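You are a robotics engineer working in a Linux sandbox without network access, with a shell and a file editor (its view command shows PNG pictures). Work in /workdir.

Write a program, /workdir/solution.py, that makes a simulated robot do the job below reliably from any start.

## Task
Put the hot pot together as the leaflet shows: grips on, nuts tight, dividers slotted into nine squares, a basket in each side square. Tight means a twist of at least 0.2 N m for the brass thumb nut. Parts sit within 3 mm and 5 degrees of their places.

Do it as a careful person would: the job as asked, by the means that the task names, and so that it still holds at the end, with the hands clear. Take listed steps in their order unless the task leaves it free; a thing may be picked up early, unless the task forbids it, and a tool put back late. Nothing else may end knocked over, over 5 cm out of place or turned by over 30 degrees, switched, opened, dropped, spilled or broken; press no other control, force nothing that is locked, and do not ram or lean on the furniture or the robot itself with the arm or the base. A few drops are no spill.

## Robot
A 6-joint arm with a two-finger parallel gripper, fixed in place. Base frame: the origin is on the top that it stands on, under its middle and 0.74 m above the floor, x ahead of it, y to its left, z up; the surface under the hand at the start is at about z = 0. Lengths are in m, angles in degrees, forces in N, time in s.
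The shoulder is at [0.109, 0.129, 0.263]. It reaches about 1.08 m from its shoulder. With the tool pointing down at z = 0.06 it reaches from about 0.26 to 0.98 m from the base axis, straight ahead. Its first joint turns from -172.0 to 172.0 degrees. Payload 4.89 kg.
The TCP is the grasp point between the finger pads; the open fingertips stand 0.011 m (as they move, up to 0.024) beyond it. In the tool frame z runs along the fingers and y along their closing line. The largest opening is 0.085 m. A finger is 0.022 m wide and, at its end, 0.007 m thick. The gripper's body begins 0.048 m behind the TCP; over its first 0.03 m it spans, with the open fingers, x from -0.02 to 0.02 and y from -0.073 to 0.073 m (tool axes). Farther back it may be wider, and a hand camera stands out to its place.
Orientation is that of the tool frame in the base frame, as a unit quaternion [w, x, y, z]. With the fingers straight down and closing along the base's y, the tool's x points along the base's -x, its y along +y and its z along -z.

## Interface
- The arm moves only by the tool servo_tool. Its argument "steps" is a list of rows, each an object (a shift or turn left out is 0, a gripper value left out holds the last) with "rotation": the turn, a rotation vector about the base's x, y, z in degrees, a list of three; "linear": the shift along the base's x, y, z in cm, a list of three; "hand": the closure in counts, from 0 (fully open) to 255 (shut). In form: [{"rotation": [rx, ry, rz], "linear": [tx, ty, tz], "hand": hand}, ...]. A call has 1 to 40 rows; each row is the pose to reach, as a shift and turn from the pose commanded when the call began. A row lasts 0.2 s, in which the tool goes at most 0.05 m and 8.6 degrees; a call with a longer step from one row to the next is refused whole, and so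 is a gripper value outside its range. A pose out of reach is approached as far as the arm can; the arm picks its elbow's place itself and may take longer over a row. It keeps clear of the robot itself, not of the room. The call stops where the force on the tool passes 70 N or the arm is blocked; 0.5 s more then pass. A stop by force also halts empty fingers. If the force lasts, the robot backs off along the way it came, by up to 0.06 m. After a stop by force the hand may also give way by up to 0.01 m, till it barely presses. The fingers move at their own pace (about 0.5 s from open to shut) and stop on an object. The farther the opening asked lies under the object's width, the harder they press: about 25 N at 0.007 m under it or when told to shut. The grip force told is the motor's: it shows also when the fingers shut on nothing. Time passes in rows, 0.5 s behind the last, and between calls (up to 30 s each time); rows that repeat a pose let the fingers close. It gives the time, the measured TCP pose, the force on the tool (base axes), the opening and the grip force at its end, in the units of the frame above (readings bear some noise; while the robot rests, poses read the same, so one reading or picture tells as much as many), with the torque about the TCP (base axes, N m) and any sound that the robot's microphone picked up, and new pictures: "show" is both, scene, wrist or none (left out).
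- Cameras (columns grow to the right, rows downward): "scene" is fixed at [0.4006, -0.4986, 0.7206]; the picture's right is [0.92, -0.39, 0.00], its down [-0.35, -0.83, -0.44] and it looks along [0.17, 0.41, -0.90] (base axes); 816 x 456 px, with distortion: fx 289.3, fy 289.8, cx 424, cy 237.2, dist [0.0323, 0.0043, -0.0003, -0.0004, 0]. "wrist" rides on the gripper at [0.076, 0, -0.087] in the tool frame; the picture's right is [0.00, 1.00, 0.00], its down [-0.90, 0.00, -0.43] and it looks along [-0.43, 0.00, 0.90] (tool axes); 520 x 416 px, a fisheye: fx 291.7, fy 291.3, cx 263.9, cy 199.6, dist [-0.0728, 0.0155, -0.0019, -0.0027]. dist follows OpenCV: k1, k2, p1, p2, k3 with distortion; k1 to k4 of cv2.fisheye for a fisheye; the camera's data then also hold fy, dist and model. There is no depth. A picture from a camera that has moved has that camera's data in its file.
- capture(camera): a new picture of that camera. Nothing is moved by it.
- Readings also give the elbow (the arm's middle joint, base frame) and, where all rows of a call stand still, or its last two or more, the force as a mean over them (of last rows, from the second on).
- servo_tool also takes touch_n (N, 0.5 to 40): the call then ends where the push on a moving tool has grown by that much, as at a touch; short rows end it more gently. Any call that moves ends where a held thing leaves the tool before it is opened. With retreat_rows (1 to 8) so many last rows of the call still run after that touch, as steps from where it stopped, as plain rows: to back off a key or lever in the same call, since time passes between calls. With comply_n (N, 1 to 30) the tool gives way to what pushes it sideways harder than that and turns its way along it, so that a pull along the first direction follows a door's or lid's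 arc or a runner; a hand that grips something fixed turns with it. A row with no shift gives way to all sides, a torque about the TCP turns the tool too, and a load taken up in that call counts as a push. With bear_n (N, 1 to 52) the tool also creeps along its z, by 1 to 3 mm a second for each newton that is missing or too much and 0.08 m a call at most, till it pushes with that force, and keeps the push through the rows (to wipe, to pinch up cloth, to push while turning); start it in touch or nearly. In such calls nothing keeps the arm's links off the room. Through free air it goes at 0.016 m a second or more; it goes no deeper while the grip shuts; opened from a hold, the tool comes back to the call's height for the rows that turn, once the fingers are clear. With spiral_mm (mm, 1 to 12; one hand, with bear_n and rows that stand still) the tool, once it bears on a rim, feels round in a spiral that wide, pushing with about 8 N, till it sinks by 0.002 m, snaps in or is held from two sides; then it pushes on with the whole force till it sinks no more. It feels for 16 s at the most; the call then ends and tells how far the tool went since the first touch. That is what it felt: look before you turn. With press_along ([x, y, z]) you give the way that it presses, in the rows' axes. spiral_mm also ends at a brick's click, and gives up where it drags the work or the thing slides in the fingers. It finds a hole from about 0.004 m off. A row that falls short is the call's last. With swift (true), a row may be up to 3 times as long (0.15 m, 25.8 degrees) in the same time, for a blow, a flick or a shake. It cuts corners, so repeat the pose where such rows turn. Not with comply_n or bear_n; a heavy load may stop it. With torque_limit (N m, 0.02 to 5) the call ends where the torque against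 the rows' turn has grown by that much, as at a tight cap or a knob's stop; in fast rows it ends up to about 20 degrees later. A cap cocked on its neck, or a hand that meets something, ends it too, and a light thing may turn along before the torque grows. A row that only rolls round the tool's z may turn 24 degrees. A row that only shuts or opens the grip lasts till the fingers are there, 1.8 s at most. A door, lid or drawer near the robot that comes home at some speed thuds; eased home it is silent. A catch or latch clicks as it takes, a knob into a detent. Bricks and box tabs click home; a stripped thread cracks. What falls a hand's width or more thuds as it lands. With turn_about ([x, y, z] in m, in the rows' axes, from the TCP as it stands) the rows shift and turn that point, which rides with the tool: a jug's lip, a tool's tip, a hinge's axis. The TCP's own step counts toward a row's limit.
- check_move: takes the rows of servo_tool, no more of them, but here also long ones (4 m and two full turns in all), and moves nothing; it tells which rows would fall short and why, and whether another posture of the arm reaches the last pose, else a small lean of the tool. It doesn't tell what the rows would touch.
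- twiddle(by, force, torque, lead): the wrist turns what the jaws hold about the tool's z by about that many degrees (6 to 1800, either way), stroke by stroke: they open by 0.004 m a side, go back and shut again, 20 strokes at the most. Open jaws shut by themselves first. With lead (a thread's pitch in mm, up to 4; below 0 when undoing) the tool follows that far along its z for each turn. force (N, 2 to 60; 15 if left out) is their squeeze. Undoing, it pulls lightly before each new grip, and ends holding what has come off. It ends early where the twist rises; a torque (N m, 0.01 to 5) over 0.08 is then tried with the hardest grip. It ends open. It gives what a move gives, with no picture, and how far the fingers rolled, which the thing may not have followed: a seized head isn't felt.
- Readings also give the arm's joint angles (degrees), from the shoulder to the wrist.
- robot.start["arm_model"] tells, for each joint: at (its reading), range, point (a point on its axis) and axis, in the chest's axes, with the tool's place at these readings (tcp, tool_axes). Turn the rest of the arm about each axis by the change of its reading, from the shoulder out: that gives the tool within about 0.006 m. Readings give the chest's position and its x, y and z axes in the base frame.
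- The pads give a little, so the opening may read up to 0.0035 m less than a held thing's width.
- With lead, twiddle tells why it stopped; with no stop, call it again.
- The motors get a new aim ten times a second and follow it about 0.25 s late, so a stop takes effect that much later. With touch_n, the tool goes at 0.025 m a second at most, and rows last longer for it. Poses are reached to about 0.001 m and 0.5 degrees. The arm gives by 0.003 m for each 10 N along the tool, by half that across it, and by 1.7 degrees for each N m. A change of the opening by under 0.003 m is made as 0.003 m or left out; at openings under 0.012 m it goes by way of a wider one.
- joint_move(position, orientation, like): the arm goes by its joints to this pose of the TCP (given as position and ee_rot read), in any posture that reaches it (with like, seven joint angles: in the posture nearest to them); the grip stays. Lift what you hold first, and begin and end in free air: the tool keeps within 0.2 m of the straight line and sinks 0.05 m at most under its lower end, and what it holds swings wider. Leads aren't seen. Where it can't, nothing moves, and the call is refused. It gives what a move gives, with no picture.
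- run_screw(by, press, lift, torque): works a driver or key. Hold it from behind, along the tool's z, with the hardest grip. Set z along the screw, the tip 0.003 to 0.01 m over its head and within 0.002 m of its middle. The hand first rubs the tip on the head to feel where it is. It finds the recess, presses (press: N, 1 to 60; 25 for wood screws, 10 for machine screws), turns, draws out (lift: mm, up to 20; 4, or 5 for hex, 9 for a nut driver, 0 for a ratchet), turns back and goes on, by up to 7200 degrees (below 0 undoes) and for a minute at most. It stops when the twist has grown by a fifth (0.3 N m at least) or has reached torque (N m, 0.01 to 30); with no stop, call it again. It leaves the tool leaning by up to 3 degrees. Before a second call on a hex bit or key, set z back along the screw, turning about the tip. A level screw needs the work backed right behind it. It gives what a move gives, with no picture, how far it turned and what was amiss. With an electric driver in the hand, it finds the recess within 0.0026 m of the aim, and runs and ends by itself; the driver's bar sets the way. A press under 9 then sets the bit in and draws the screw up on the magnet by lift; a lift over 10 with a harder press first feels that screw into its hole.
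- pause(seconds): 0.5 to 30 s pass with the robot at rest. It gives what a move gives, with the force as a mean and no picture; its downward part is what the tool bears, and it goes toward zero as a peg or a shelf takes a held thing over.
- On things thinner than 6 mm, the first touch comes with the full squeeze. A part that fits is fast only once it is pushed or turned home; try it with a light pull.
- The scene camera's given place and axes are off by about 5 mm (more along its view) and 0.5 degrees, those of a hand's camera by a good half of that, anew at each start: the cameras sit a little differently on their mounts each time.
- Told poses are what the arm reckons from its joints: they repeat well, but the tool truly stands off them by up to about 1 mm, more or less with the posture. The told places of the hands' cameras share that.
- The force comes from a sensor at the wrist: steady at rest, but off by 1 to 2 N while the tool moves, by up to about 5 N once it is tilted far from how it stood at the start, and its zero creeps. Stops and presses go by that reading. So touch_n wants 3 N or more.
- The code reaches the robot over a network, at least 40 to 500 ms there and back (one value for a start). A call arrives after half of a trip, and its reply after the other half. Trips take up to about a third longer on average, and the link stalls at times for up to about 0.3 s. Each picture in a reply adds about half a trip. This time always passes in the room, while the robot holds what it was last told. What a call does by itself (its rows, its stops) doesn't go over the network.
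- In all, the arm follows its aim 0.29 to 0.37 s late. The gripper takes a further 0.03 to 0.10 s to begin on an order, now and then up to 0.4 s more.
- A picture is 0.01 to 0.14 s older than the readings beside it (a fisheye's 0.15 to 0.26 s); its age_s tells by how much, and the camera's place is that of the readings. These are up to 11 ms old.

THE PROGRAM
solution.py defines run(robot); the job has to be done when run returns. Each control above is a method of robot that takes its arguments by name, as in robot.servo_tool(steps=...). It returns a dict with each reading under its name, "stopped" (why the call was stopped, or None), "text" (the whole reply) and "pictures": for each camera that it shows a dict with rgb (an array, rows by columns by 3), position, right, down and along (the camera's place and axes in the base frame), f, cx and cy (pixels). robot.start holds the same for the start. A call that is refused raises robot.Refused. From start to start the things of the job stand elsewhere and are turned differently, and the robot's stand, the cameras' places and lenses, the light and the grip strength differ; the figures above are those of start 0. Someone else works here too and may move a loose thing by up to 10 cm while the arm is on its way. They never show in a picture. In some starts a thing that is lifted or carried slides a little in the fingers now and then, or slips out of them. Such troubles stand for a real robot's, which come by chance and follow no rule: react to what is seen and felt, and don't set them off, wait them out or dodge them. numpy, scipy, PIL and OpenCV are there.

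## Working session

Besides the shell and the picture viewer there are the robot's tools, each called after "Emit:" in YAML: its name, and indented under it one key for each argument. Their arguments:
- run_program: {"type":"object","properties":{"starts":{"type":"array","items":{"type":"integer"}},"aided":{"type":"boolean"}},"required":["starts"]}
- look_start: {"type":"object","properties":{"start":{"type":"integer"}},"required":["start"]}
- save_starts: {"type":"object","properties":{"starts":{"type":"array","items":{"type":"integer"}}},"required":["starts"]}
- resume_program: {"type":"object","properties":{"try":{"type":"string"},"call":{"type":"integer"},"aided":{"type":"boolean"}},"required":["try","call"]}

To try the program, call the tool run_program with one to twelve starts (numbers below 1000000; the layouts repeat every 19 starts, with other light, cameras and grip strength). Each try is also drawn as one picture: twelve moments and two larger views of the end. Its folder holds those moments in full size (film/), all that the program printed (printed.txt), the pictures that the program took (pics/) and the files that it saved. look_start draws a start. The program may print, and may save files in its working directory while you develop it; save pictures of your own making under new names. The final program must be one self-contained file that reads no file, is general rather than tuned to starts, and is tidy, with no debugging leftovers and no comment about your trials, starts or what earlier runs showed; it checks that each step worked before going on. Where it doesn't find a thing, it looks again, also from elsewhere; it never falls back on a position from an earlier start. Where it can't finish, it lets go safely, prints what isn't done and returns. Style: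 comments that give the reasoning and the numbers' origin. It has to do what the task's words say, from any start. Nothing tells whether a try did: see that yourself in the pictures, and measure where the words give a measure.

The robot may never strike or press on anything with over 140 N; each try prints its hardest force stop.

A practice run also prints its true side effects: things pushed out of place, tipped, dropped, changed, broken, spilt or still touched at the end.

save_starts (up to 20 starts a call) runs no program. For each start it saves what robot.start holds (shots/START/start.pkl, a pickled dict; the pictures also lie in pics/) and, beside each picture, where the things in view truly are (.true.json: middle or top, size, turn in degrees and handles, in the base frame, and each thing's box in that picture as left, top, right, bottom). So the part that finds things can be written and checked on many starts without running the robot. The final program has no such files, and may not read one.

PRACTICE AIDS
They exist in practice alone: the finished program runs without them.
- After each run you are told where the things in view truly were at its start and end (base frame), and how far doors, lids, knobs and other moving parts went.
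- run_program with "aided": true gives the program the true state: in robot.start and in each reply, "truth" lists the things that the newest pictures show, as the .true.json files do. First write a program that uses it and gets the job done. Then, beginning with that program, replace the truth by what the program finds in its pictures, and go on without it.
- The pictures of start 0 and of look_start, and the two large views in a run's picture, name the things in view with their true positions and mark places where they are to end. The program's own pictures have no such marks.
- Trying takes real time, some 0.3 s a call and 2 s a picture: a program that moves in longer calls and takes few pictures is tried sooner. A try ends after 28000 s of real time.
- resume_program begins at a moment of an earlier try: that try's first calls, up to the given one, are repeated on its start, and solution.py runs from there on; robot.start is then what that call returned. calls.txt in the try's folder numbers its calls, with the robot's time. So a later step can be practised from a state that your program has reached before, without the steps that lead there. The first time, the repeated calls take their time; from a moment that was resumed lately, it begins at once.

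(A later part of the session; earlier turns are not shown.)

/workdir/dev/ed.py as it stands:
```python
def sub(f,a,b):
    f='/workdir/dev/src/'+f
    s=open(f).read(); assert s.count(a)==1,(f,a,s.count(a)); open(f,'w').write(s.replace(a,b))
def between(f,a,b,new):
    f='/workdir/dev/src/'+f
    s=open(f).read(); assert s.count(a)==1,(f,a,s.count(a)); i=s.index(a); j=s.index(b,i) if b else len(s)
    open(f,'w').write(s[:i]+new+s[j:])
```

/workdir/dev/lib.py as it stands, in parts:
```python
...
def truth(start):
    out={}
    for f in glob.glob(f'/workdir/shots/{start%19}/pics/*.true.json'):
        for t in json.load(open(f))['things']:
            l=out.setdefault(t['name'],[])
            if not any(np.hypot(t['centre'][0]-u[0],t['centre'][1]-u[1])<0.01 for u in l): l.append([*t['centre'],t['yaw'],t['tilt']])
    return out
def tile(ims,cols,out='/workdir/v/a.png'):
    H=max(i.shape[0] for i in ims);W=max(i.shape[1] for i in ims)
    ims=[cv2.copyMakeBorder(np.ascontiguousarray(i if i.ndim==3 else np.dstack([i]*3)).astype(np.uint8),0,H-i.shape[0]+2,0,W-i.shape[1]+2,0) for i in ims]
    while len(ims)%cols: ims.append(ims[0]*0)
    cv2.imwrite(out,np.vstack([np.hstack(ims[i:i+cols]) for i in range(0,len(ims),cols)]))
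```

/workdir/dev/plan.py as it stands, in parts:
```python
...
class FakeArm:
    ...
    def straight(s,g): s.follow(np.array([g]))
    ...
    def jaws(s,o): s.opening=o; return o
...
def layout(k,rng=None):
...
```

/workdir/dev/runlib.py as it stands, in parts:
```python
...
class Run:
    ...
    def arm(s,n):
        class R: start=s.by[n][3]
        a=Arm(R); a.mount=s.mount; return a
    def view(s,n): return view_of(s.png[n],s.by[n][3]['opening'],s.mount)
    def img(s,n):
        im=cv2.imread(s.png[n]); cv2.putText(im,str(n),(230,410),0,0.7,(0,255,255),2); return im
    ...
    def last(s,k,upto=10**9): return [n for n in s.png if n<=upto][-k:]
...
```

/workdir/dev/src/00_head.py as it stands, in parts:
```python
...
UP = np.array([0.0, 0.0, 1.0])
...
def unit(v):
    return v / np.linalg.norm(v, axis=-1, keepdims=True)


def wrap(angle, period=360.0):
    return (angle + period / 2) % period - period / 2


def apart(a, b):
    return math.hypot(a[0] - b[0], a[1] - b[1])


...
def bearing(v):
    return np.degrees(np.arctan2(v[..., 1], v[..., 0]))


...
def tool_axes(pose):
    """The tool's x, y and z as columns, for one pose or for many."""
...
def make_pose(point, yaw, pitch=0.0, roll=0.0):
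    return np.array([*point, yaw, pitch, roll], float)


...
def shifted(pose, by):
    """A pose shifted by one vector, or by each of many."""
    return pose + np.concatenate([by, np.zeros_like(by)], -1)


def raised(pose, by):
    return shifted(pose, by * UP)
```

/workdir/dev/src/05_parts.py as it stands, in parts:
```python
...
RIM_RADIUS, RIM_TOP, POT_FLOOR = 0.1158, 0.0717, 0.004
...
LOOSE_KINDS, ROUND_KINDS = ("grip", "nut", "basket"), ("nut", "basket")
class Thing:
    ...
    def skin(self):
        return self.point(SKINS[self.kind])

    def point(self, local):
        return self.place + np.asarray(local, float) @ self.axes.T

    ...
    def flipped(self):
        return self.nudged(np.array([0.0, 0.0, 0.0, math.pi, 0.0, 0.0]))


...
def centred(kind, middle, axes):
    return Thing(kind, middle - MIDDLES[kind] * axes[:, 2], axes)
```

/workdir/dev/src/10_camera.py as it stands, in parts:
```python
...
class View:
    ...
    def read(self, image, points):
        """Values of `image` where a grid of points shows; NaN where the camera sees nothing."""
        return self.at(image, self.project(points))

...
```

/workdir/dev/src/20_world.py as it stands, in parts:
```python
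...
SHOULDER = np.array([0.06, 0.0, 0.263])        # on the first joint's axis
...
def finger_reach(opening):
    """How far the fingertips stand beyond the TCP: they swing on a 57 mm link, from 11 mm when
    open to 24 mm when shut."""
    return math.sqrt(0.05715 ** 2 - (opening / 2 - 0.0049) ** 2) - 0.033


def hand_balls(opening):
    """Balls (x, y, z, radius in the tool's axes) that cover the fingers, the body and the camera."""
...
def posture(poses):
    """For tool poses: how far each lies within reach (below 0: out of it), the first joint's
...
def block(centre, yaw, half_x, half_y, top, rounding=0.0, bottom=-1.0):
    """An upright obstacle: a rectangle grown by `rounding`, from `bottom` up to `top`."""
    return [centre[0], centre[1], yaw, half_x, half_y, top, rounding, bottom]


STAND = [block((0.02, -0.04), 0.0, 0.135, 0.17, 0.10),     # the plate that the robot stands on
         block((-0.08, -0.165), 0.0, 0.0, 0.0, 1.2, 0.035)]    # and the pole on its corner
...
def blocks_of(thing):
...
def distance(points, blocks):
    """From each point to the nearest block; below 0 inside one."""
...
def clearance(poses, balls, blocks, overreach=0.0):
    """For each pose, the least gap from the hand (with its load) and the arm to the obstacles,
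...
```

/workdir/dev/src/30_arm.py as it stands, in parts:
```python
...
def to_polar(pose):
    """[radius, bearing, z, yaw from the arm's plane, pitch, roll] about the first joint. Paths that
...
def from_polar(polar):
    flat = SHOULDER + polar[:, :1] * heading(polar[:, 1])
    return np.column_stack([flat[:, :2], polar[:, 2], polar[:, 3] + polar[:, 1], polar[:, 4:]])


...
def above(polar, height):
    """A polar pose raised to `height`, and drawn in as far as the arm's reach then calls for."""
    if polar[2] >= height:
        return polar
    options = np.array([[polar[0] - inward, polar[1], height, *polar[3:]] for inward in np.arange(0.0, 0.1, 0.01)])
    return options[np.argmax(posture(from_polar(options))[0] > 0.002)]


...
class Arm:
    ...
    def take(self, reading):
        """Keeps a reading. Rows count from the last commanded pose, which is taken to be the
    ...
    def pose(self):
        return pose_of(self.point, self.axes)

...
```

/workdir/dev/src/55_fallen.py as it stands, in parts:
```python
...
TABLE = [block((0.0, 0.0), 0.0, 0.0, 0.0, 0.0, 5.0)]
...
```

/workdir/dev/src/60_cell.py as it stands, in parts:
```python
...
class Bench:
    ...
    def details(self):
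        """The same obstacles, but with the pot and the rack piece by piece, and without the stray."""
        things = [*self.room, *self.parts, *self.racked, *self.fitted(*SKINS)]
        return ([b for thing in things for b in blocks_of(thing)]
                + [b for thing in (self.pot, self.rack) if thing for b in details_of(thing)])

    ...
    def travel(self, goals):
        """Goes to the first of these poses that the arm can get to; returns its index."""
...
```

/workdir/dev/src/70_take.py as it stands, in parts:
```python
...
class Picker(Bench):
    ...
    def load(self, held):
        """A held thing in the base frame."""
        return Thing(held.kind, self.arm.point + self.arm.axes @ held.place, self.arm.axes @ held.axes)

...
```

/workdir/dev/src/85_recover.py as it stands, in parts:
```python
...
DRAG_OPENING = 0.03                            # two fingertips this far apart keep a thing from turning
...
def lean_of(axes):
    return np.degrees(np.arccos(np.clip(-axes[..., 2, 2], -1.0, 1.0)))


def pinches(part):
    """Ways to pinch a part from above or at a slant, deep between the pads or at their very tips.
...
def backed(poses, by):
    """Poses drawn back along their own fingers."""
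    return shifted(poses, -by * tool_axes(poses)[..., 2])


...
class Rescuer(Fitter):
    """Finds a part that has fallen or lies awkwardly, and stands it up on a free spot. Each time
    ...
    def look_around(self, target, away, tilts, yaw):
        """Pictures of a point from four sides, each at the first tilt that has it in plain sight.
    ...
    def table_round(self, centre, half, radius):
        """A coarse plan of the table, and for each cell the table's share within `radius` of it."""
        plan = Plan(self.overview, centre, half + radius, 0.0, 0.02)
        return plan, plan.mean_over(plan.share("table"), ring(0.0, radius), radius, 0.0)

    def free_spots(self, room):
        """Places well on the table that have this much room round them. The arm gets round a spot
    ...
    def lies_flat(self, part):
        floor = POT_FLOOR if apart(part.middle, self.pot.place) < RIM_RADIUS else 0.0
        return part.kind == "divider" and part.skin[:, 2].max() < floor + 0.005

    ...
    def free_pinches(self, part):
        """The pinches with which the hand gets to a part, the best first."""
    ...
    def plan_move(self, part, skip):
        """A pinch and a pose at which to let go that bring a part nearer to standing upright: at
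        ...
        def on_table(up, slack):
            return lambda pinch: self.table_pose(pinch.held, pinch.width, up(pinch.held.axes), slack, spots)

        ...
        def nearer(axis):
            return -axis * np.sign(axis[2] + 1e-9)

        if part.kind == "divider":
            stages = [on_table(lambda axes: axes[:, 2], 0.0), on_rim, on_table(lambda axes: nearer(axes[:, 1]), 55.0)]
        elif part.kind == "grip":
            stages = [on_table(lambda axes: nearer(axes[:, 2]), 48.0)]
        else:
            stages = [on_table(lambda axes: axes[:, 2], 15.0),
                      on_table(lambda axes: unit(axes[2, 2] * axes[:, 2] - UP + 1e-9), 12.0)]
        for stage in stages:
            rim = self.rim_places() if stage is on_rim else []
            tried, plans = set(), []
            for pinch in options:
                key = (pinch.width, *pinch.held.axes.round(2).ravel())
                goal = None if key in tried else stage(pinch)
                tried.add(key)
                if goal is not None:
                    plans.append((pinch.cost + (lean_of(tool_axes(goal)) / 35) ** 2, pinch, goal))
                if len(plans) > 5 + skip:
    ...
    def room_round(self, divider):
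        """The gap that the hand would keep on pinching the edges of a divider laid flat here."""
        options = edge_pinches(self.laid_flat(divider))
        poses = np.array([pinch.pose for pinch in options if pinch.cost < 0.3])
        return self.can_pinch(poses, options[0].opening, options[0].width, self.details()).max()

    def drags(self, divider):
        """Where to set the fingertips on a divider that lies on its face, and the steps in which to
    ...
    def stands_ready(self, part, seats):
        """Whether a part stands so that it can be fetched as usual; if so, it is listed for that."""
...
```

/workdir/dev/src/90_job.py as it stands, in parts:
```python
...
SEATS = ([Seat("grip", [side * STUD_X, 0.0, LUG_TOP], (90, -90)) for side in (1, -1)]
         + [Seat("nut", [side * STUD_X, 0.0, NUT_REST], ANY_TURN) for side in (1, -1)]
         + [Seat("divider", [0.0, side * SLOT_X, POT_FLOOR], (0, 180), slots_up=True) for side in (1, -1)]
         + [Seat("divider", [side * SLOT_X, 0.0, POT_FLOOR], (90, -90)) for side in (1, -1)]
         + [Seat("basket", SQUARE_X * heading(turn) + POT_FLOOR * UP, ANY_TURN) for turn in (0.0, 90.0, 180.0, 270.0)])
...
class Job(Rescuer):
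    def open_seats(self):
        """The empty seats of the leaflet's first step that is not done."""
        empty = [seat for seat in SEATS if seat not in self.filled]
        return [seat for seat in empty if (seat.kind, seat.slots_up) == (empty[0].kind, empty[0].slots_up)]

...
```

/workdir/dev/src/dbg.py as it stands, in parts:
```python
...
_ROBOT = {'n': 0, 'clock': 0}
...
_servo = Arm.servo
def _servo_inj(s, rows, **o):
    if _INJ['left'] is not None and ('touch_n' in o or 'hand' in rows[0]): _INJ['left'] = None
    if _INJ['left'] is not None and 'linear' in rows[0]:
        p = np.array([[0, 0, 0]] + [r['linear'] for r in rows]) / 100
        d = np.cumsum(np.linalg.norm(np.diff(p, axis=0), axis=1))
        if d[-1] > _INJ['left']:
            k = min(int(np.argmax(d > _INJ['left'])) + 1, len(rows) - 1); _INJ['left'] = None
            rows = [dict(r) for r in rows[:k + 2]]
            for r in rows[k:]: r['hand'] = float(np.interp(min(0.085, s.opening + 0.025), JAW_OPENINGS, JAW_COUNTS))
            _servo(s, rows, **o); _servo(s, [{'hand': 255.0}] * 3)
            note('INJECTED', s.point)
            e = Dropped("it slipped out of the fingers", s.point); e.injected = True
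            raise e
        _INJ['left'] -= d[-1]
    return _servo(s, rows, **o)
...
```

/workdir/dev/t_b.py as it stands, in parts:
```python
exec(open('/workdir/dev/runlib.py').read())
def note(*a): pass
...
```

```bash
cd /workdir/dev; cat lib.py | head -30; python3 - <<'E'
from ed import *
sub('dbg.py','''            _servo(s, rows, **o); _servo(s, [{'hand': 255.0}] * 3)
''','''            with contextlib.suppress(Dropped): _servo(s, rows, **o)
            _servo(s, [{'hand': 255.0}] * 3)
''')
open('/workdir/dev/src/dbg.py','a').write('''
_measure = Rescuer.seat_under
def _dump(s, part, seats):
    import pickle
    T = lambda t: t and (t.kind, t.place.copy(), t.axes.copy())
    pickle.dump(dict(pot=T(s.pot), rack=T(s.rack), stray=T(s.stray), part=T(part), room=[T(t) for t in s.room], parts=[T(t) for t in s.parts],
        racked=[T(t) for t in s.racked], filled=[SEATS.index(x) for x in s.filled], bias=s.arm.bias, misses=s.misses, n=len(s.overview)), open('state%d.pkl' % _ROBOT['n'], 'wb'))
    return _measure(s, part, seats)
Rescuer.seat_under = _dump
''')
open('/workdir/dev/runlib.py','a').write('''
def job_at(r,n,state=None):
    class R: start=r.by[n][3]
    j=Job(R); j.arm.mount=r.mount
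    d=state or pickle.load(open(f'/workdir/runs/{r.run}/state{n}.pkl','rb')); T=lambda t:t and Thing(*t)
    j.pot,j.rack,j.stray=T(d['pot']),T(d['rack']),T(d['stray'])
    for k in ('room','parts','racked'): setattr(j,k,[T(t) for t in d[k]])
    j.filled=[SEATS[i] for i in d['filled']]; j.arm.bias=d['bias']; j.arm.take(j.arm.reading); j.misses=d['misses']
    j.overview=[r.view(k) for k in list(r.png)[:d['n']]]
    return j,T(d['part'])
''')
E
cat > /tmp/a.py <<'E'
exec(open('/workdir/dev/runlib.py').read())
ims=[]
for s,n in ((1,320),(5,154),(4,143),(8,245),(8,284)):
    r=Run('042_start%d'%s); k=r.last(4,n); print(s,r.truth(k[-1],'nut')); ims+=[r.img(k[0]),r.img(k[2])]
tile(ims[:4]+ims[6:8],3)
E
python3 /tmp/a.py; grep -h calib ../runs/042_start{1,5,8}/log.txt | cut -c1-260
```

```text
import glob,json,pickle,os,re,time,sys
for f in sorted(glob.glob('/workdir/dev/src/[0-8][0-9]_*.py')): exec(compile(open(f).read(),f,'exec'))
np.set_printoptions(precision=4,suppress=True,linewidth=200)
def pic_of(png):
    d=json.load(open(png[:-4]+'.json')); d['rgb']=cv2.imread(png)[:,:,::-1].copy(); return d
def view_of(png,opening=0.085,mount=np.zeros(6)): return View(pic_of(png),opening,mount)
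def pics(run,cam='wrist'): return sorted(glob.glob(f'/workdir/runs/{run}/pics/*_{cam}.png'),key=lambda p:int(os.path.basename(p).split('_')[0]))
def truth(start):
    out={}
    for f in glob.glob(f'/workdir/shots/{start%19}/pics/*.true.json'):
        for t in json.load(open(f))['things']:
            l=out.setdefault(t['name'],[])
            if not any(np.hypot(t['centre'][0]-u[0],t['centre'][1]-u[1])<0.01 for u in l): l.append([*t['centre'],t['yaw'],t['tilt']])
    return out
def tile(ims,cols,out='/workdir/v/a.png'):
    H=max(i.shape[0] for i in ims);W=max(i.shape[1] for i in ims)
    ims=[cv2.copyMakeBorder(np.ascontiguousarray(i if i.ndim==3 else np.dstack([i]*3)).astype(np.uint8),0,H-i.shape[0]+2,0,W-i.shape[1]+2,0) for i in ims]
    while len(ims)%cols: ims.append(ims[0]*0)
    cv2.imwrite(out,np.vstack([np.hstack(ims[i:i+cols]) for i in range(0,len(ims),cols)]))
1 []
5 []
4 []
8 [('brass thumb nut', [0.51, 0.113, 0.012], 162.0, 55), ('brass thumb nut', [0.772, -0.112, 0.007], -54.0, 0)]
8 [('brass thumb nut', [0.51, 0.113, 0.012], 162.0, 55), ('brass thumb nut', [0.772, -0.112, 0.007], -54.0, 0)]
[25 60.5] calib pot[339.0,-551.2,-0.0 yaw 77.75 tilt 0.0,-0.0] 0.9752 [ 0.88 -1.51  1.14] [-0.0501 -0.1346  0.0959] leaflet[525.0,-425.0,0.0 yaw 0.00 tilt 0.0,0.0] wall[740.0,-425.0,0.0 yaw 0.00 tilt 0.0,0.0]
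[25 61.9] calib pot[542.0,-202.9,-0.0 yaw 27.22 tilt -0.0,-0.0] 0.9651 [ 0.78 -3.66  1.43] [-0.3376  0.1503 -0.2641] leaflet[675.0,-30.0,0.0 yaw 45.00 tilt 0.0,0.0] wall[842.6,134.7,0.0 yaw 44.50 tilt 0.0,0.0]
[25 59.4] calib pot[515.0,-178.1,0.0 yaw 40.17 tilt -0.0,0.0] 0.9479 [-0.28  0.83 -2.01] [-0.2394  0.0625  0.1654] leaflet[755.0,-45.0,0.0 yaw 45.00 tilt 0.0,0.0] wall[913.5,100.3,0.0 yaw 42.50 tilt 0.0,0.0]
```

View /workdir/v/a.png

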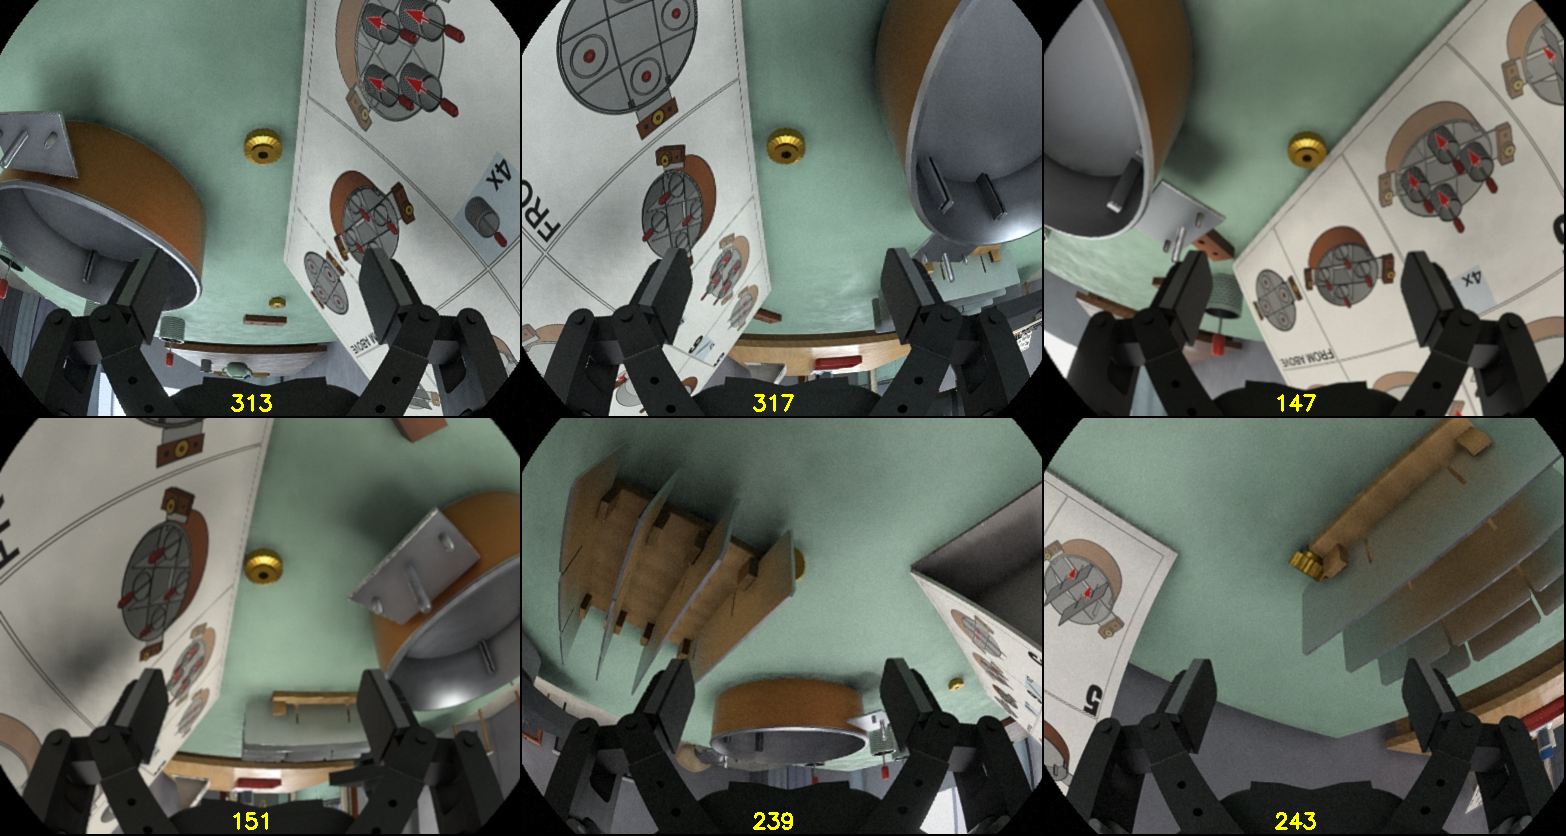

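```bash
cd /workdir/dev; cat plan.py | cut -c1-220; ls; ls ../runs/042_start8 ../runs/041_start57; ls ../shots | tr '\n' ' '
```

```text
"""kinematic dry run of the planner on the true layouts, or on shuffled ones"""
exec(open('/workdir/dev/lib.py').read())
exec(open('/workdir/dev/src/90_job.py').read())
def note(*a): pass
WALLS={0:(-90,.745),2:(45,.74),5:(45,.688),7:(180,.245),8:(45,.74),9:(45,.688),10:(45,.74),11:(45,.74),14:(-45,.74)}
class FakeArm:
    def __init__(s,p): s.pose=make_pose(p,0.0); s.opening=0.085; s.len=0; s.mount=np.zeros(6); s.reading={'ft_force':0}
    point=property(lambda s:s.pose[:3].copy()); axes=property(lambda s:tool_axes(s.pose))
    def follow(s,rows,**k):
        assert posture(rows)[0].min()>-0.012,'reach'
        s.len+=len(rows); s.pose=rows[-1].copy(); s.pose[3]=wrap(s.pose[3]); return False
    def straight(s,g): s.follow(np.array([g]))
    def feel(s,g,*a,**k): s.straight(g); return False
    def jaws(s,o): s.opening=o; return o
    def look(s): return None
def layout(k,rng=None):
    st=pickle.load(open(f'/workdir/shots/{k}/start.pkl','rb'))
    J=json.load(open('/workdir/dev/layouts.json'))[str(k)]
    class R: start=st; Refused=KeyError
    j=Job(R); j.arm=FakeArm([*st['position'][:2],0.4]); y,d=WALLS.get(k,(0,.74))
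    j.pot=upright('pot',J['pot'][:2]+[0],J['pot'][2]); j.rack=upright('rack',J['rack'][:2]+[0],J['rack'][2])
    j.room=[upright('leaflet',J['leaflet'][:2]+[0],J['leaflet'][2]),upright('wall',d*heading(y),y)]
    j.parts=[upright(kind,p[:2]+[0],p[2]) for kind in LOOSE_KINDS for p in J[kind]]
    j.racked=[j.rack.moved(np.array([0,y,0.01,0,0,0])) for y in RACK_SLOTS]
    for d in j.racked: d.kind='divider'
    j.racked.sort(key=lambda d:-apart(d.place,j.pot.place))
    return j
def dry(j):
    bad=[]; info=[]
    j.look_round(j.pot.place+OVER_ALL*UP)
    divs=list(j.racked); up={id(d):i<2 for i,d in enumerate(divs)}
    def find_dividers():
        j.arm.jaws(0.085); j.look_at(j.rack.place+RACK_TOP*UP,0.28,sorted(j.rack.yaw+np.arange(0,360,90.),key=lambda y:abs(wrap(y-j.arm.pose[3]))),high=15.0)
        if j.last is not None and j.last in divs and j.last not in j.racked: j.last.place=j.last.place+j.dragged-j.d0
        j.racked=list(divs); return [(d,up[id(d)]) for d in divs]
    def hover_over(g):
        j.arm.jaws(g.opening); j.travel([raised(g.pose,HOVER)]); return up[id(g.thing)]
    j.hover_over=hover_over
    def take_divider(g):
        j.arm.straight(g.pose); j.width=j.arm.jaws(g.width)
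        j.racked.remove(g.thing); j.held=in_tool(g.posed,g.pose); j.last=g.thing; j.d0=j.dragged.copy(); info.append(f'd{g.pitch}'); return True
    j.find_dividers=find_dividers; j.take_divider=take_divider; j.last=None
    for seat in SEATS:
        try:
            seats=seat.on(j.pot)
            if seat.kind in('grip','nut'):
                for y in (j.arm.pose[3],j.arm.pose[3]+180): j.look_at(j.pot.point([0,0,.06]),0.26,y+TURNS,(15,0,30))
            if seat.kind=='divider':
                j.fetch_divider(seat.slots_up,seats); divs.remove(j.last)
                if j.dragged.any(): info.append(f'<{np.linalg.norm(j.dragged):.3f}>')
            else:
                ch=lambda: j.best_grasp([p for p in j.parts if p.kind==seat.kind],seats,lambda p:j.blocks(but=[p]))
                g=ch()
                if not g: raise Trouble('no grasp '+str([(p.place[:2].round(2),round(apart(p.place,SHOULDER),2)) for p in j.parts if p.kind==seat.kind]))
                j.look_at(g.thing.place,0.33,g.pose[3]+TURNS); g=ch()
                info.append(f'{g.pitch}'+('e' if seat.kind=='grip' and g.turn%180 else ''))
                j.arm.jaws(g.opening); j.travel([raised(g.pose,HOVER)]); j.arm.straight(g.pose); j.width=j.arm.jaws(g.width)
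                j.parts.remove(g.thing)
                j.held=in_tool(g.posed,g.pose); j.arm.straight(raised(g.pose,0.11))
            c=j.seat_costs(j.held,j.width+0.012,seats)
            goal=tool_pose(j.held,seats[c.argmin()]); j.travel([raised(goal,LEAD_IN[seat.kind]-seat.place[2])]); j.arm.straight(goal); j.let_go()
            j.filled.append(seat)
        except (Trouble,AssertionError) as t:
            import traceback
            bad.append(f'{seat.kind}: {t} @{[f.lineno for f in traceback.extract_tb(sys.exc_info()[2])][:3]}'); j.held=None
    return info,bad
def mixed(seed):
    rng=np.random.default_rng(seed)
    while True:
        a,b=rng.integers(0,19,2); j,o=layout(a),layout(b); turn=j.room[1].yaw-o.room[1].yaw
        R=level_axes(turn); n=heading(j.room[1].yaw)
        c=j.pot.place+n*((j.room[1].place-j.pot.place)@n-(o.room[1].place-o.pot.place)@heading(o.room[1].yaw))+heading(j.room[1].yaw+90)*rng.uniform(-.03,.03)
        f=lambda t,s=0.0,y=0.0:upright(t.kind,c+R@(t.place-o.pot.place)+[*rng.uniform(-s,s,2),0],t.yaw+turn+rng.uniform(-y,y))
        j.pot,j.room[0],j.rack,j.parts=f(o.pot),f(o.room[0]),f(o.rack,0.01,10),[f(p,0.01,180) for p in o.parts]
        j.racked=[j.rack.moved(np.array([0,y,0.01,0,0,0])) for y in RACK_SLOTS]
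        for d in j.racked: d.kind='divider'
        j.racked.sort(key=lambda d:-apart(d.place,j.pot.place))
        if all(0.28<apart(p.place,SHOULDER)<1.05 and distance(p.place,STAND)>0.06 for p in j.parts) and 0.29<apart(j.rack.place,SHOULDER)<0.95 and distance(j.rack.place,STAND)>0.12: return j,(a,b)
if __name__=='__main__' and sys.argv[1:2]==['mix']:
    for k in range(int(sys.argv[2]),int(sys.argv[3])):
        j,ab=mixed(k); info,bad=dry(j)
        if bad: print(k,[int(x) for x in ab],' '.join(info),bad,flush=True)
elif __name__=='__main__':
    for k in map(int,sys.argv[1:] or range(19)):
        t=time.time(); j=layout(k); info,bad=dry(j); print(k,' '.join(info),j.arm.len,bad,round(time.time()-t))
above.py
base.py
build.sh
cam.py
drops.py
e1.py
e2.py
e3.py
e4.py
e5.py
e6.py
ed.py
fit1.npy
fit1.py
lay.py
layouts.json
lib.py
log.sh
moved.py
plan.py
rect1.py
rect2.py
rect3.py
runlib.py
sheet.py
slides.py
spirals.py
src
src_v1
survey_runs.json
t_a.py
t_b.py
t_cal.py
t_cls.py
t_col.py
t_div.py
t_fallen.py
t_fit.py
t_pot.py
t_route.py
t_shape.py
t_shape2.py
t_slot.py
t_wall.py
t_wall2.py
tools.py
../runs/041_start57:
calls.pkl
calls.txt
film
film.png
log.txt
pics
printed.txt
solution.py

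../runs/042_start8:
calls.pkl
calls.txt
film
film.png
log.txt
pics
printed.txt
solution.py
0 1 10 11 12 13 14 15 16 17 18 2 3 4 5 6 7 8 9 
```

```bash
cd /workdir/dev; python3 - <<'E'
from ed import *
sub('85_recover.py','''            stages = [on_table(lambda axes: axes[:, 2], 15.0),
                      on_table(lambda axes: unit(axes[2, 2] * axes[:, 2] - UP + 1e-9), 12.0)]
''','''            stages = [on_table(lambda axes: axes[:, 2], 15.0),
                      on_table(lambda axes: unit(axes[2, 2] * axes[:, 2] - UP + 1e-9), 12.0),
                      on_table(lambda axes: -axes[:, 2], 15.0)]
''')
E
cat > mc.py <<'E'
"""Monte-Carlo of the recovery planner: mc.py kind from to"""
__name__='x'
exec(open('/workdir/dev/plan.py').read()); exec(open('/workdir/dev/runlib.py').read().split('\n',1)[1])
OV={}
def overview(k):
    if k not in OV:
        d=[x for x in sorted(glob.glob('/workdir/runs/*_start*')) if int(x.split('start')[-1])%19==k and int(os.path.basename(x)[:3]) in (18,19,20,21,24)][-1]
        r=Run(os.path.basename(d)); OV.clear(); OV[k]=[r.view(n) for n in list(r.png)[:10]]
    return OV[k]
def rest(j,kind,xy,axes):
    part=centred(kind,np.array([*xy,0.2]),axes); low=part.skin[:,2].min()
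    B=j.details()+TABLE+STAND
    for z in (0.0,POT_FLOOR,0.010,0.062):
        p=Thing(kind,part.place+(z+0.0003-low)*UP,axes)
        if z==0.062 and not(kind=='basket' and apart(p.middle,j.pot.place)<0.07): continue
        if distance(p.skin,B).min()>0 and (z==0 or distance(p.skin-0.001*UP,B).min()<0.004): return p
def case(kind,seed):
    rng=np.random.default_rng(seed); k=(seed//6)%19; j=layout(k); j.overview=overview(k)
    first={'grip':0,'nut':2,'divider':4,'basket':8}[kind]; n=first+rng.integers(0,2 if first<4 else 4)
    j.filled=list(SEATS[:n])
    for s in j.filled+[SEATS[n]]:
        l=j.racked if s.kind=='divider' else [p for p in j.parts if p.kind==s.kind]
        src=l[rng.integers(len(l))]; (j.racked if s.kind=='divider' else j.parts).remove(src)
    while True:
        xy=(src.place+rng.uniform(0,1)*(j.pot.point(SEATS[n].place)-src.place))[:2]+rng.normal(0,0.06,2)
        lies={'grip':[(0,0),(0,90),(0,180)],'nut':[(0,0),(0,180),(0,180),(0,90)],'basket':[(0,0),(0,90),(0,90),(0,103)],'divider':[(0,90),(0,-90)]}[kind]
        axes=Rotation.from_euler('ZYX',[rng.uniform(0,360),*lies[rng.integers(len(lies))]],degrees=True).as_matrix()
        p=rest(j,kind,xy,axes)
        if p is None or apart(p.middle,SHOULDER)>1.0: continue
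        plan,table=j.table_round(p.middle,0.02,0.03)
        if table.max()>0.1 or apart(p.middle,j.pot.place)<0.2 or apart(p.middle,j.rack.place)<0.2: break
    j.arm.pose=make_pose([*j.pot.place[:2],0.3],bearing(j.pot.place))
    return j,p,k
def snap(p):
    ax=p.axes; i=np.argmax(np.abs(ax[2])) if p.kind not in ROUND_KINDS else None
    if i is None: v=ax[:,2]*np.sign(ax[2,2]) if abs(ax[2,2])>0.7 else unit(UP-ax[2,2]*ax[:,2])
    else: v=ax[:,i]*np.sign(ax[2,i])
    R=Rotation.align_vectors([UP],[v])[0].as_matrix(); q=centred(p.kind,p.middle,R@ax)
    if p.skin[:,2].min()<0.03: q.place[2]-=q.skin[:,2].min()
    return q
def chain(j,p):
    log=[]; seats=j.open_seats()
    for _ in range(6):
        j.stray=p; j.held=None; j.arm.jaws(0.085); kind=p.kind
        y=bearing(p.axes[:,0]); y+=90*round(wrap(j.arm.pose[3]-y)/90)
        nv=len(j.look_around(p.middle,0.2 if kind in('grip','nut') else 0.26,(40,25,10,55),y)); log.append(f'v{nv}')
        if nv<2: return 'VIEWS',log
        if kind=='grip' and p.tilt>90: p=p.flipped()
        if kind=='divider' and not seats[0].slots_up: pass
        if j.stands_ready(p,seats): return 'ok',log
        flat=j.lies_flat(p)
        if flat and j.room_round(p)<0.012:
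            d=next(j.drags(p),None)
            if d is not None:
                j.arm.jaws(DRAG_OPENING); j.travel([raised(backed(d[0],0.03),l) for l in (0.05,0.075,0.1,0.13)]); j.arm.straight(raised(shifted(d[0],d[1][-1]),0.1))
                p=Thing(kind,p.place+d[1][-1],p.axes); log.append('drag'); continue
        pinch,goal=j.plan_move(p,0); log.append('L%.0f>%.0f'%(lean_of(tool_axes(pinch.pose)),lean_of(tool_axes(goal))))
        j.arm.jaws(pinch.opening); j.travel([raised(backed(pinch.pose,0.03),l) for l in (0.05,0.075,0.1,0.13)]); log.append('in')
        j.arm.jaws(pinch.width); j.arm.straight(raised(pinch.pose,0.09)); j.held=pinch.held; j.width=pinch.width; j.stray=None
        j.travel([raised(goal,l) for l in (0.05,0.075,0.1)]); j.arm.straight(goal); p=snap(j.load(j.held))
        if kind=='divider' and p.tilt<5: return 'ok',log
        j.arm.pose=from_polar(above(to_polar(backed(goal,0.03)),goal[2]+0.1)[None])[0]
    return 'LOOP',log
def where(j,p):
    m=p.middle; return 'tilt %.0f z %.0f pot %.0f leaf %.0f rack %.0f stand %.0f R %.2f b %.0f part %.0f'%(p.tilt,m[2]*1e3,apart(m,j.pot.place)*1e3,distance(m,blocks_of(j.room[0]))*1e3,apart(m,j.rack.place)*1e3,distance(m,STAND)*1e3,apart(m,SHOULDER),bearing(m-SHOULDER),1e3*min([apart(m,q.place) for q in j.parts]+[9]))
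if len(sys.argv)>3:
    kind=sys.argv[1]; good=0; t=time.time()
    for seed in range(int(sys.argv[2]),int(sys.argv[3])):
        j,p,k=case(kind,seed); w=where(j,p)
        try: res,log=chain(j,p)
        except (Trouble,AssertionError) as e:
            import traceback; res,log=str(e)[:32],[f.name for f in traceback.extract_tb(sys.exc_info()[2])][2:4]+[f.lineno for f in traceback.extract_tb(sys.exc_info()[2])][1:2]+['moved' if j.stray is not p else '']
        if res=='ok': good+=1
        else: print(kind,seed,k,w,res,*log,flush=True)
    print(kind,'good',good,round(time.time()-t))
E
export OMP_NUM_THREADS=1 OPENBLAS_NUM_THREADS=1; (timeout 550 python3 mc.py nut 0 114 > /tmp/m1.txt 2>&1 & timeout 550 python3 mc.py basket 0 114 > /tmp/m2.txt 2>&1; wait); cat /tmp/m1.txt /tmp/m2.txt
```

```text
nut 5 0 tilt 90 z 13 pot 154 leaf 221 rack 462 stand 284 R 0.47 b -39 part 103 the hand cannot get at the nut w plan_move 57 
nut 8 1 tilt 90 z 13 pot 136 leaf 269 rack 444 stand 461 R 0.69 b -73 part 146 the hand cannot get at the nut w plan_move 57 
nut 9 1 tilt 180 z 9 pot 87 leaf 214 rack 258 stand 303 R 0.53 b -62 part 255 the hand cannot get at the nut w plan_move 57 
nut 21 3 tilt 90 z 13 pot 174 leaf 225 rack 496 stand 467 R 0.70 b -72 part 119 the hand cannot get at the nut w plan_move 57 
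nut 24 4 tilt 180 z 5 pot 131 leaf 273 rack 489 stand 409 R 0.64 b -73 part 163 the hand cannot get at the nut w plan_move 57 
nut 26 4 tilt 90 z 17 pot 88 leaf 158 rack 427 stand 412 R 0.64 b -62 part 246 the hand cannot get at the nut w plan_move 57 
nut 29 4 tilt 180 z 5 pot 172 leaf 134 rack 507 stand 497 R 0.73 b -63 part 173 LOOP v4 L30>52 in v4 L0>0 in v4 L0>0 in v4 L0>0 in v4 L0>0 in v4 L45>40 in
nut 32 5 tilt 180 z 5 pot 172 leaf 262 rack 498 stand 493 R 0.67 b -32 part 41 the hand cannot get at the nut w plan_move 57 
nut 36 6 tilt 180 z 5 pot 158 leaf 240 rack 182 stand 208 R 0.44 b -62 part 238 the hand cannot get at the nut w plan_move 57 
nut 58 9 tilt 180 z 5 pot 427 leaf 206 rack 766 stand 734 R 0.90 b -28 part 47 the hand cannot get at the nut w plan_move 57 
nut 59 9 tilt 90 z 13 pot 512 leaf 288 rack 853 stand 803 R 0.98 b -31 part 96 the hand cannot get at the nut w plan_move 57 
nut 80 13 tilt 0 z 9 pot 256 leaf 253 rack 611 stand 556 R 0.78 b -72 part 45 the hand cannot get at the nut w plan_move 57 
nut good 102 210
basket 24 4 tilt 103 z 17 pot 127 leaf 335 rack 405 stand 282 R 0.51 b -76 part 431 the arm has no free way there travel 58 
basket 26 4 tilt 103 z 17 pot 235 leaf 203 rack 587 stand 552 R 0.78 b -68 part 9000 the arm has no free way there travel 60 moved
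basket 51 8 tilt 90 z 31 pot 72 leaf 249 rack 380 stand 420 R 0.56 b -23 part 200 the hand cannot get at the baske plan_move 57 
basket 93 15 tilt 90 z 27 pot 241 leaf 409 rack 401 stand 209 R 0.42 b -86 part 9000 the arm has no free way there travel 58 
basket 103 17 tilt 103 z 17 pot 220 leaf 406 rack 526 stand 341 R 0.55 b -85 part 350 the arm has no free way there travel 60 moved
basket good 109 171
```

```bash
cd /workdir/dev; cat > /tmp/a.py <<'E'
import sys; sys.argv=['x']
exec(open('/workdir/dev/mc.py').read())
for seed in (5,8,9,21,24,26,29,32,36,58,59,80):
    j,p,k=case('nut',seed); j.stray=p
    o=j.free_pinches(p); al=pinches(p)
    loc=(p.middle-j.pot.place)@j.pot.axes*1e3
    P=np.array([q.pose for q in al]); B=[b for b in j.details() if distance(p.middle,[b])<0.35]
    g=clearance(P,hand_balls(0.04),B); reach=posture(P)[0]
    near=[(q.kind,round(apart(q.place,p.middle)*1e3)) for q in j.parts if apart(q.place,p.middle)<0.1]
    print(seed,'tilt %.0f'%p.tilt,loc.round(0),len(al),'reach',(reach>0).sum(),'best gap %.1f'%(g.max()*1e3),'n>0',(g>0).sum(),'free',len(o),sorted({round(float(lean_of(tool_axes(q.pose)))) for q in o})[:8],len(j.free_spots(0.06)),near)
E
python3 /tmp/a.py
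```

```text
5 tilt 90 [-154.   11.   13.] 1260 reach 1224 best gap 6.3 n>0 10 free 0 [] 10 []
8 tilt 90 [-123.   58.   13.] 1260 reach 982 best gap 0.8 n>0 4 free 0 [] 10 []
9 tilt 180 [74. 45.  9.] 1944 reach 1785 best gap 0.7 n>0 2 free 0 [] 10 []
21 tilt 90 [-173.   21.   13.] 1260 reach 1125 best gap 0.3 n>0 1 free 0 [] 10 []
24 tilt 180 [-114.   65.    5.] 1944 reach 1750 best gap 11.7 n>0 19 free 0 [] 10 []
26 tilt 90 [-72. -50.  17.] 1260 reach 1208 best gap -2.1 n>0 0 free 0 [] 10 []
29 tilt 180 [-153.  -78.    5.] 1944 reach 1610 best gap 28.6 n>0 260 free 55 [0, 15, 30, 45] 10 []
32 tilt 180 [   7. -171.    5.] 1944 reach 1728 best gap 0.4 n>0 4 free 0 [] 10 [('basket', 41)]
36 tilt 180 [157.  21.   5.] 1944 reach 1754 best gap 5.9 n>0 63 free 0 [] 10 []
58 tilt 180 [-427.    5.    5.] 1944 reach 972 best gap 11.6 n>0 42 free 0 [] 10 [('basket', 47)]
59 tilt 90 [-511.   31.   13.] 1260 reach 222 best gap -11.2 n>0 0 free 0 [] 10 [('basket', 96)]
80 tilt 0 [ -25. -255.    9.] 1944 reach 1477 best gap 0.6 n>0 2 free 0 [] 10 [('basket', 61), ('basket', 45)]
```

```bash
cd /workdir/dev; cat > /tmp/a.py <<'E'
import sys; sys.argv=['x']
exec(open('/workdir/dev/mc.py').read())
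def gaps_for(P,opening,width,B,lead):
    gaps=np.minimum(*[clearance(P,hand_balls(j),B) for j in (opening,width)])
    for way in (*(backed(P,d) for d in np.arange(0.015,lead,0.015)), *(raised(backed(P,lead),l) for l in (0,0.025,0.05,0.1))):
        free=gaps>-0.005
        if free.any(): gaps[free]=np.minimum(gaps[free],clearance(way[free],hand_balls(opening),B))
    return gaps
for seed in (5,8,9,21,24,26,32,36,58,59,80):
    j,p,k=case('nut',seed); j.stray=p
    B=[b for b in j.details() if distance(p.middle,[b])<0.35]; out=[]
    floor = block(p.place, 0.0, 0.0, 0.0, -0.001, 5.0)
    for play in (0.015,0.007):
      for lead in (0.03,0.07):
        best=-9; n=0
        for w in (0.025,0.014):
            al=[q for q in pinches(p) if abs(q.width-w)<1e-4]
            if not al: continue
            P=np.array([q.pose for q in al]); P=P[clearance(P,hand_balls(w),[floor])>0]
            if len(P): g=gaps_for(P,w+play,w,B,lead); best=max(best,g.max()); n+=(g>0.0005).sum()
        out.append('%.1f(%d)'%(best*1e3,n))
    # shut fingers on top
    top=p.middle*[1,1,0]+p.skin[:,2].max()*UP
    P=np.array([make_pose(top,y,a,b) for y in range(0,360,15) for a,b in ((0,0),(-15,0),(-30,0),(-45,0),(15,0),(30,0),(45,0),(0,20),(0,-20),(0,40),(0,-40))]); P=backed(P,finger_reach(0)+0.002)
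    print(seed,'tilt %.0f'%p.tilt,*out,'tap',*['%.1f'%(gaps_for(P,0,0,B,l).max()*1e3) for l in (0.03,0.07)])
E
python3 /tmp/a.py
```

```text
5 tilt 90 -5.0(0) 2.3(3) -5.0(0) 2.6(3) tap -5.4 -5.4
8 tilt 90 -5.0(0) -5.0(0) -2.7(0) -2.7(0) tap 13.4 13.4
9 tilt 180 0.4(0) 0.4(0) 0.4(0) 0.4(0) tap 11.4 11.4
21 tilt 90 -2.5(0) -2.5(0) -2.8(0) -2.8(0) tap 12.3 12.3
24 tilt 180 -0.1(0) -0.1(0) -0.1(0) -0.1(0) tap 11.0 11.0
26 tilt 90 -2.1(0) -2.1(0) -0.2(0) -0.2(0) tap 13.5 13.5
32 tilt 180 0.4(0) 0.4(0) 0.4(0) 0.4(0) tap 4.2 4.2
36 tilt 180 -1.5(0) -1.6(0) -4.2(0) -1.6(0) tap -2.2 -2.2
58 tilt 180 -0.4(0) -1.2(0) -0.3(0) -0.3(0) tap 12.0 12.0
59 tilt 90 -11.2(0) -11.2(0) -11.2(0) -11.2(0) tap 17.4 17.4
80 tilt 0 -0.5(0) -0.5(0) -0.5(0) -0.5(0) tap 11.2 11.2
```

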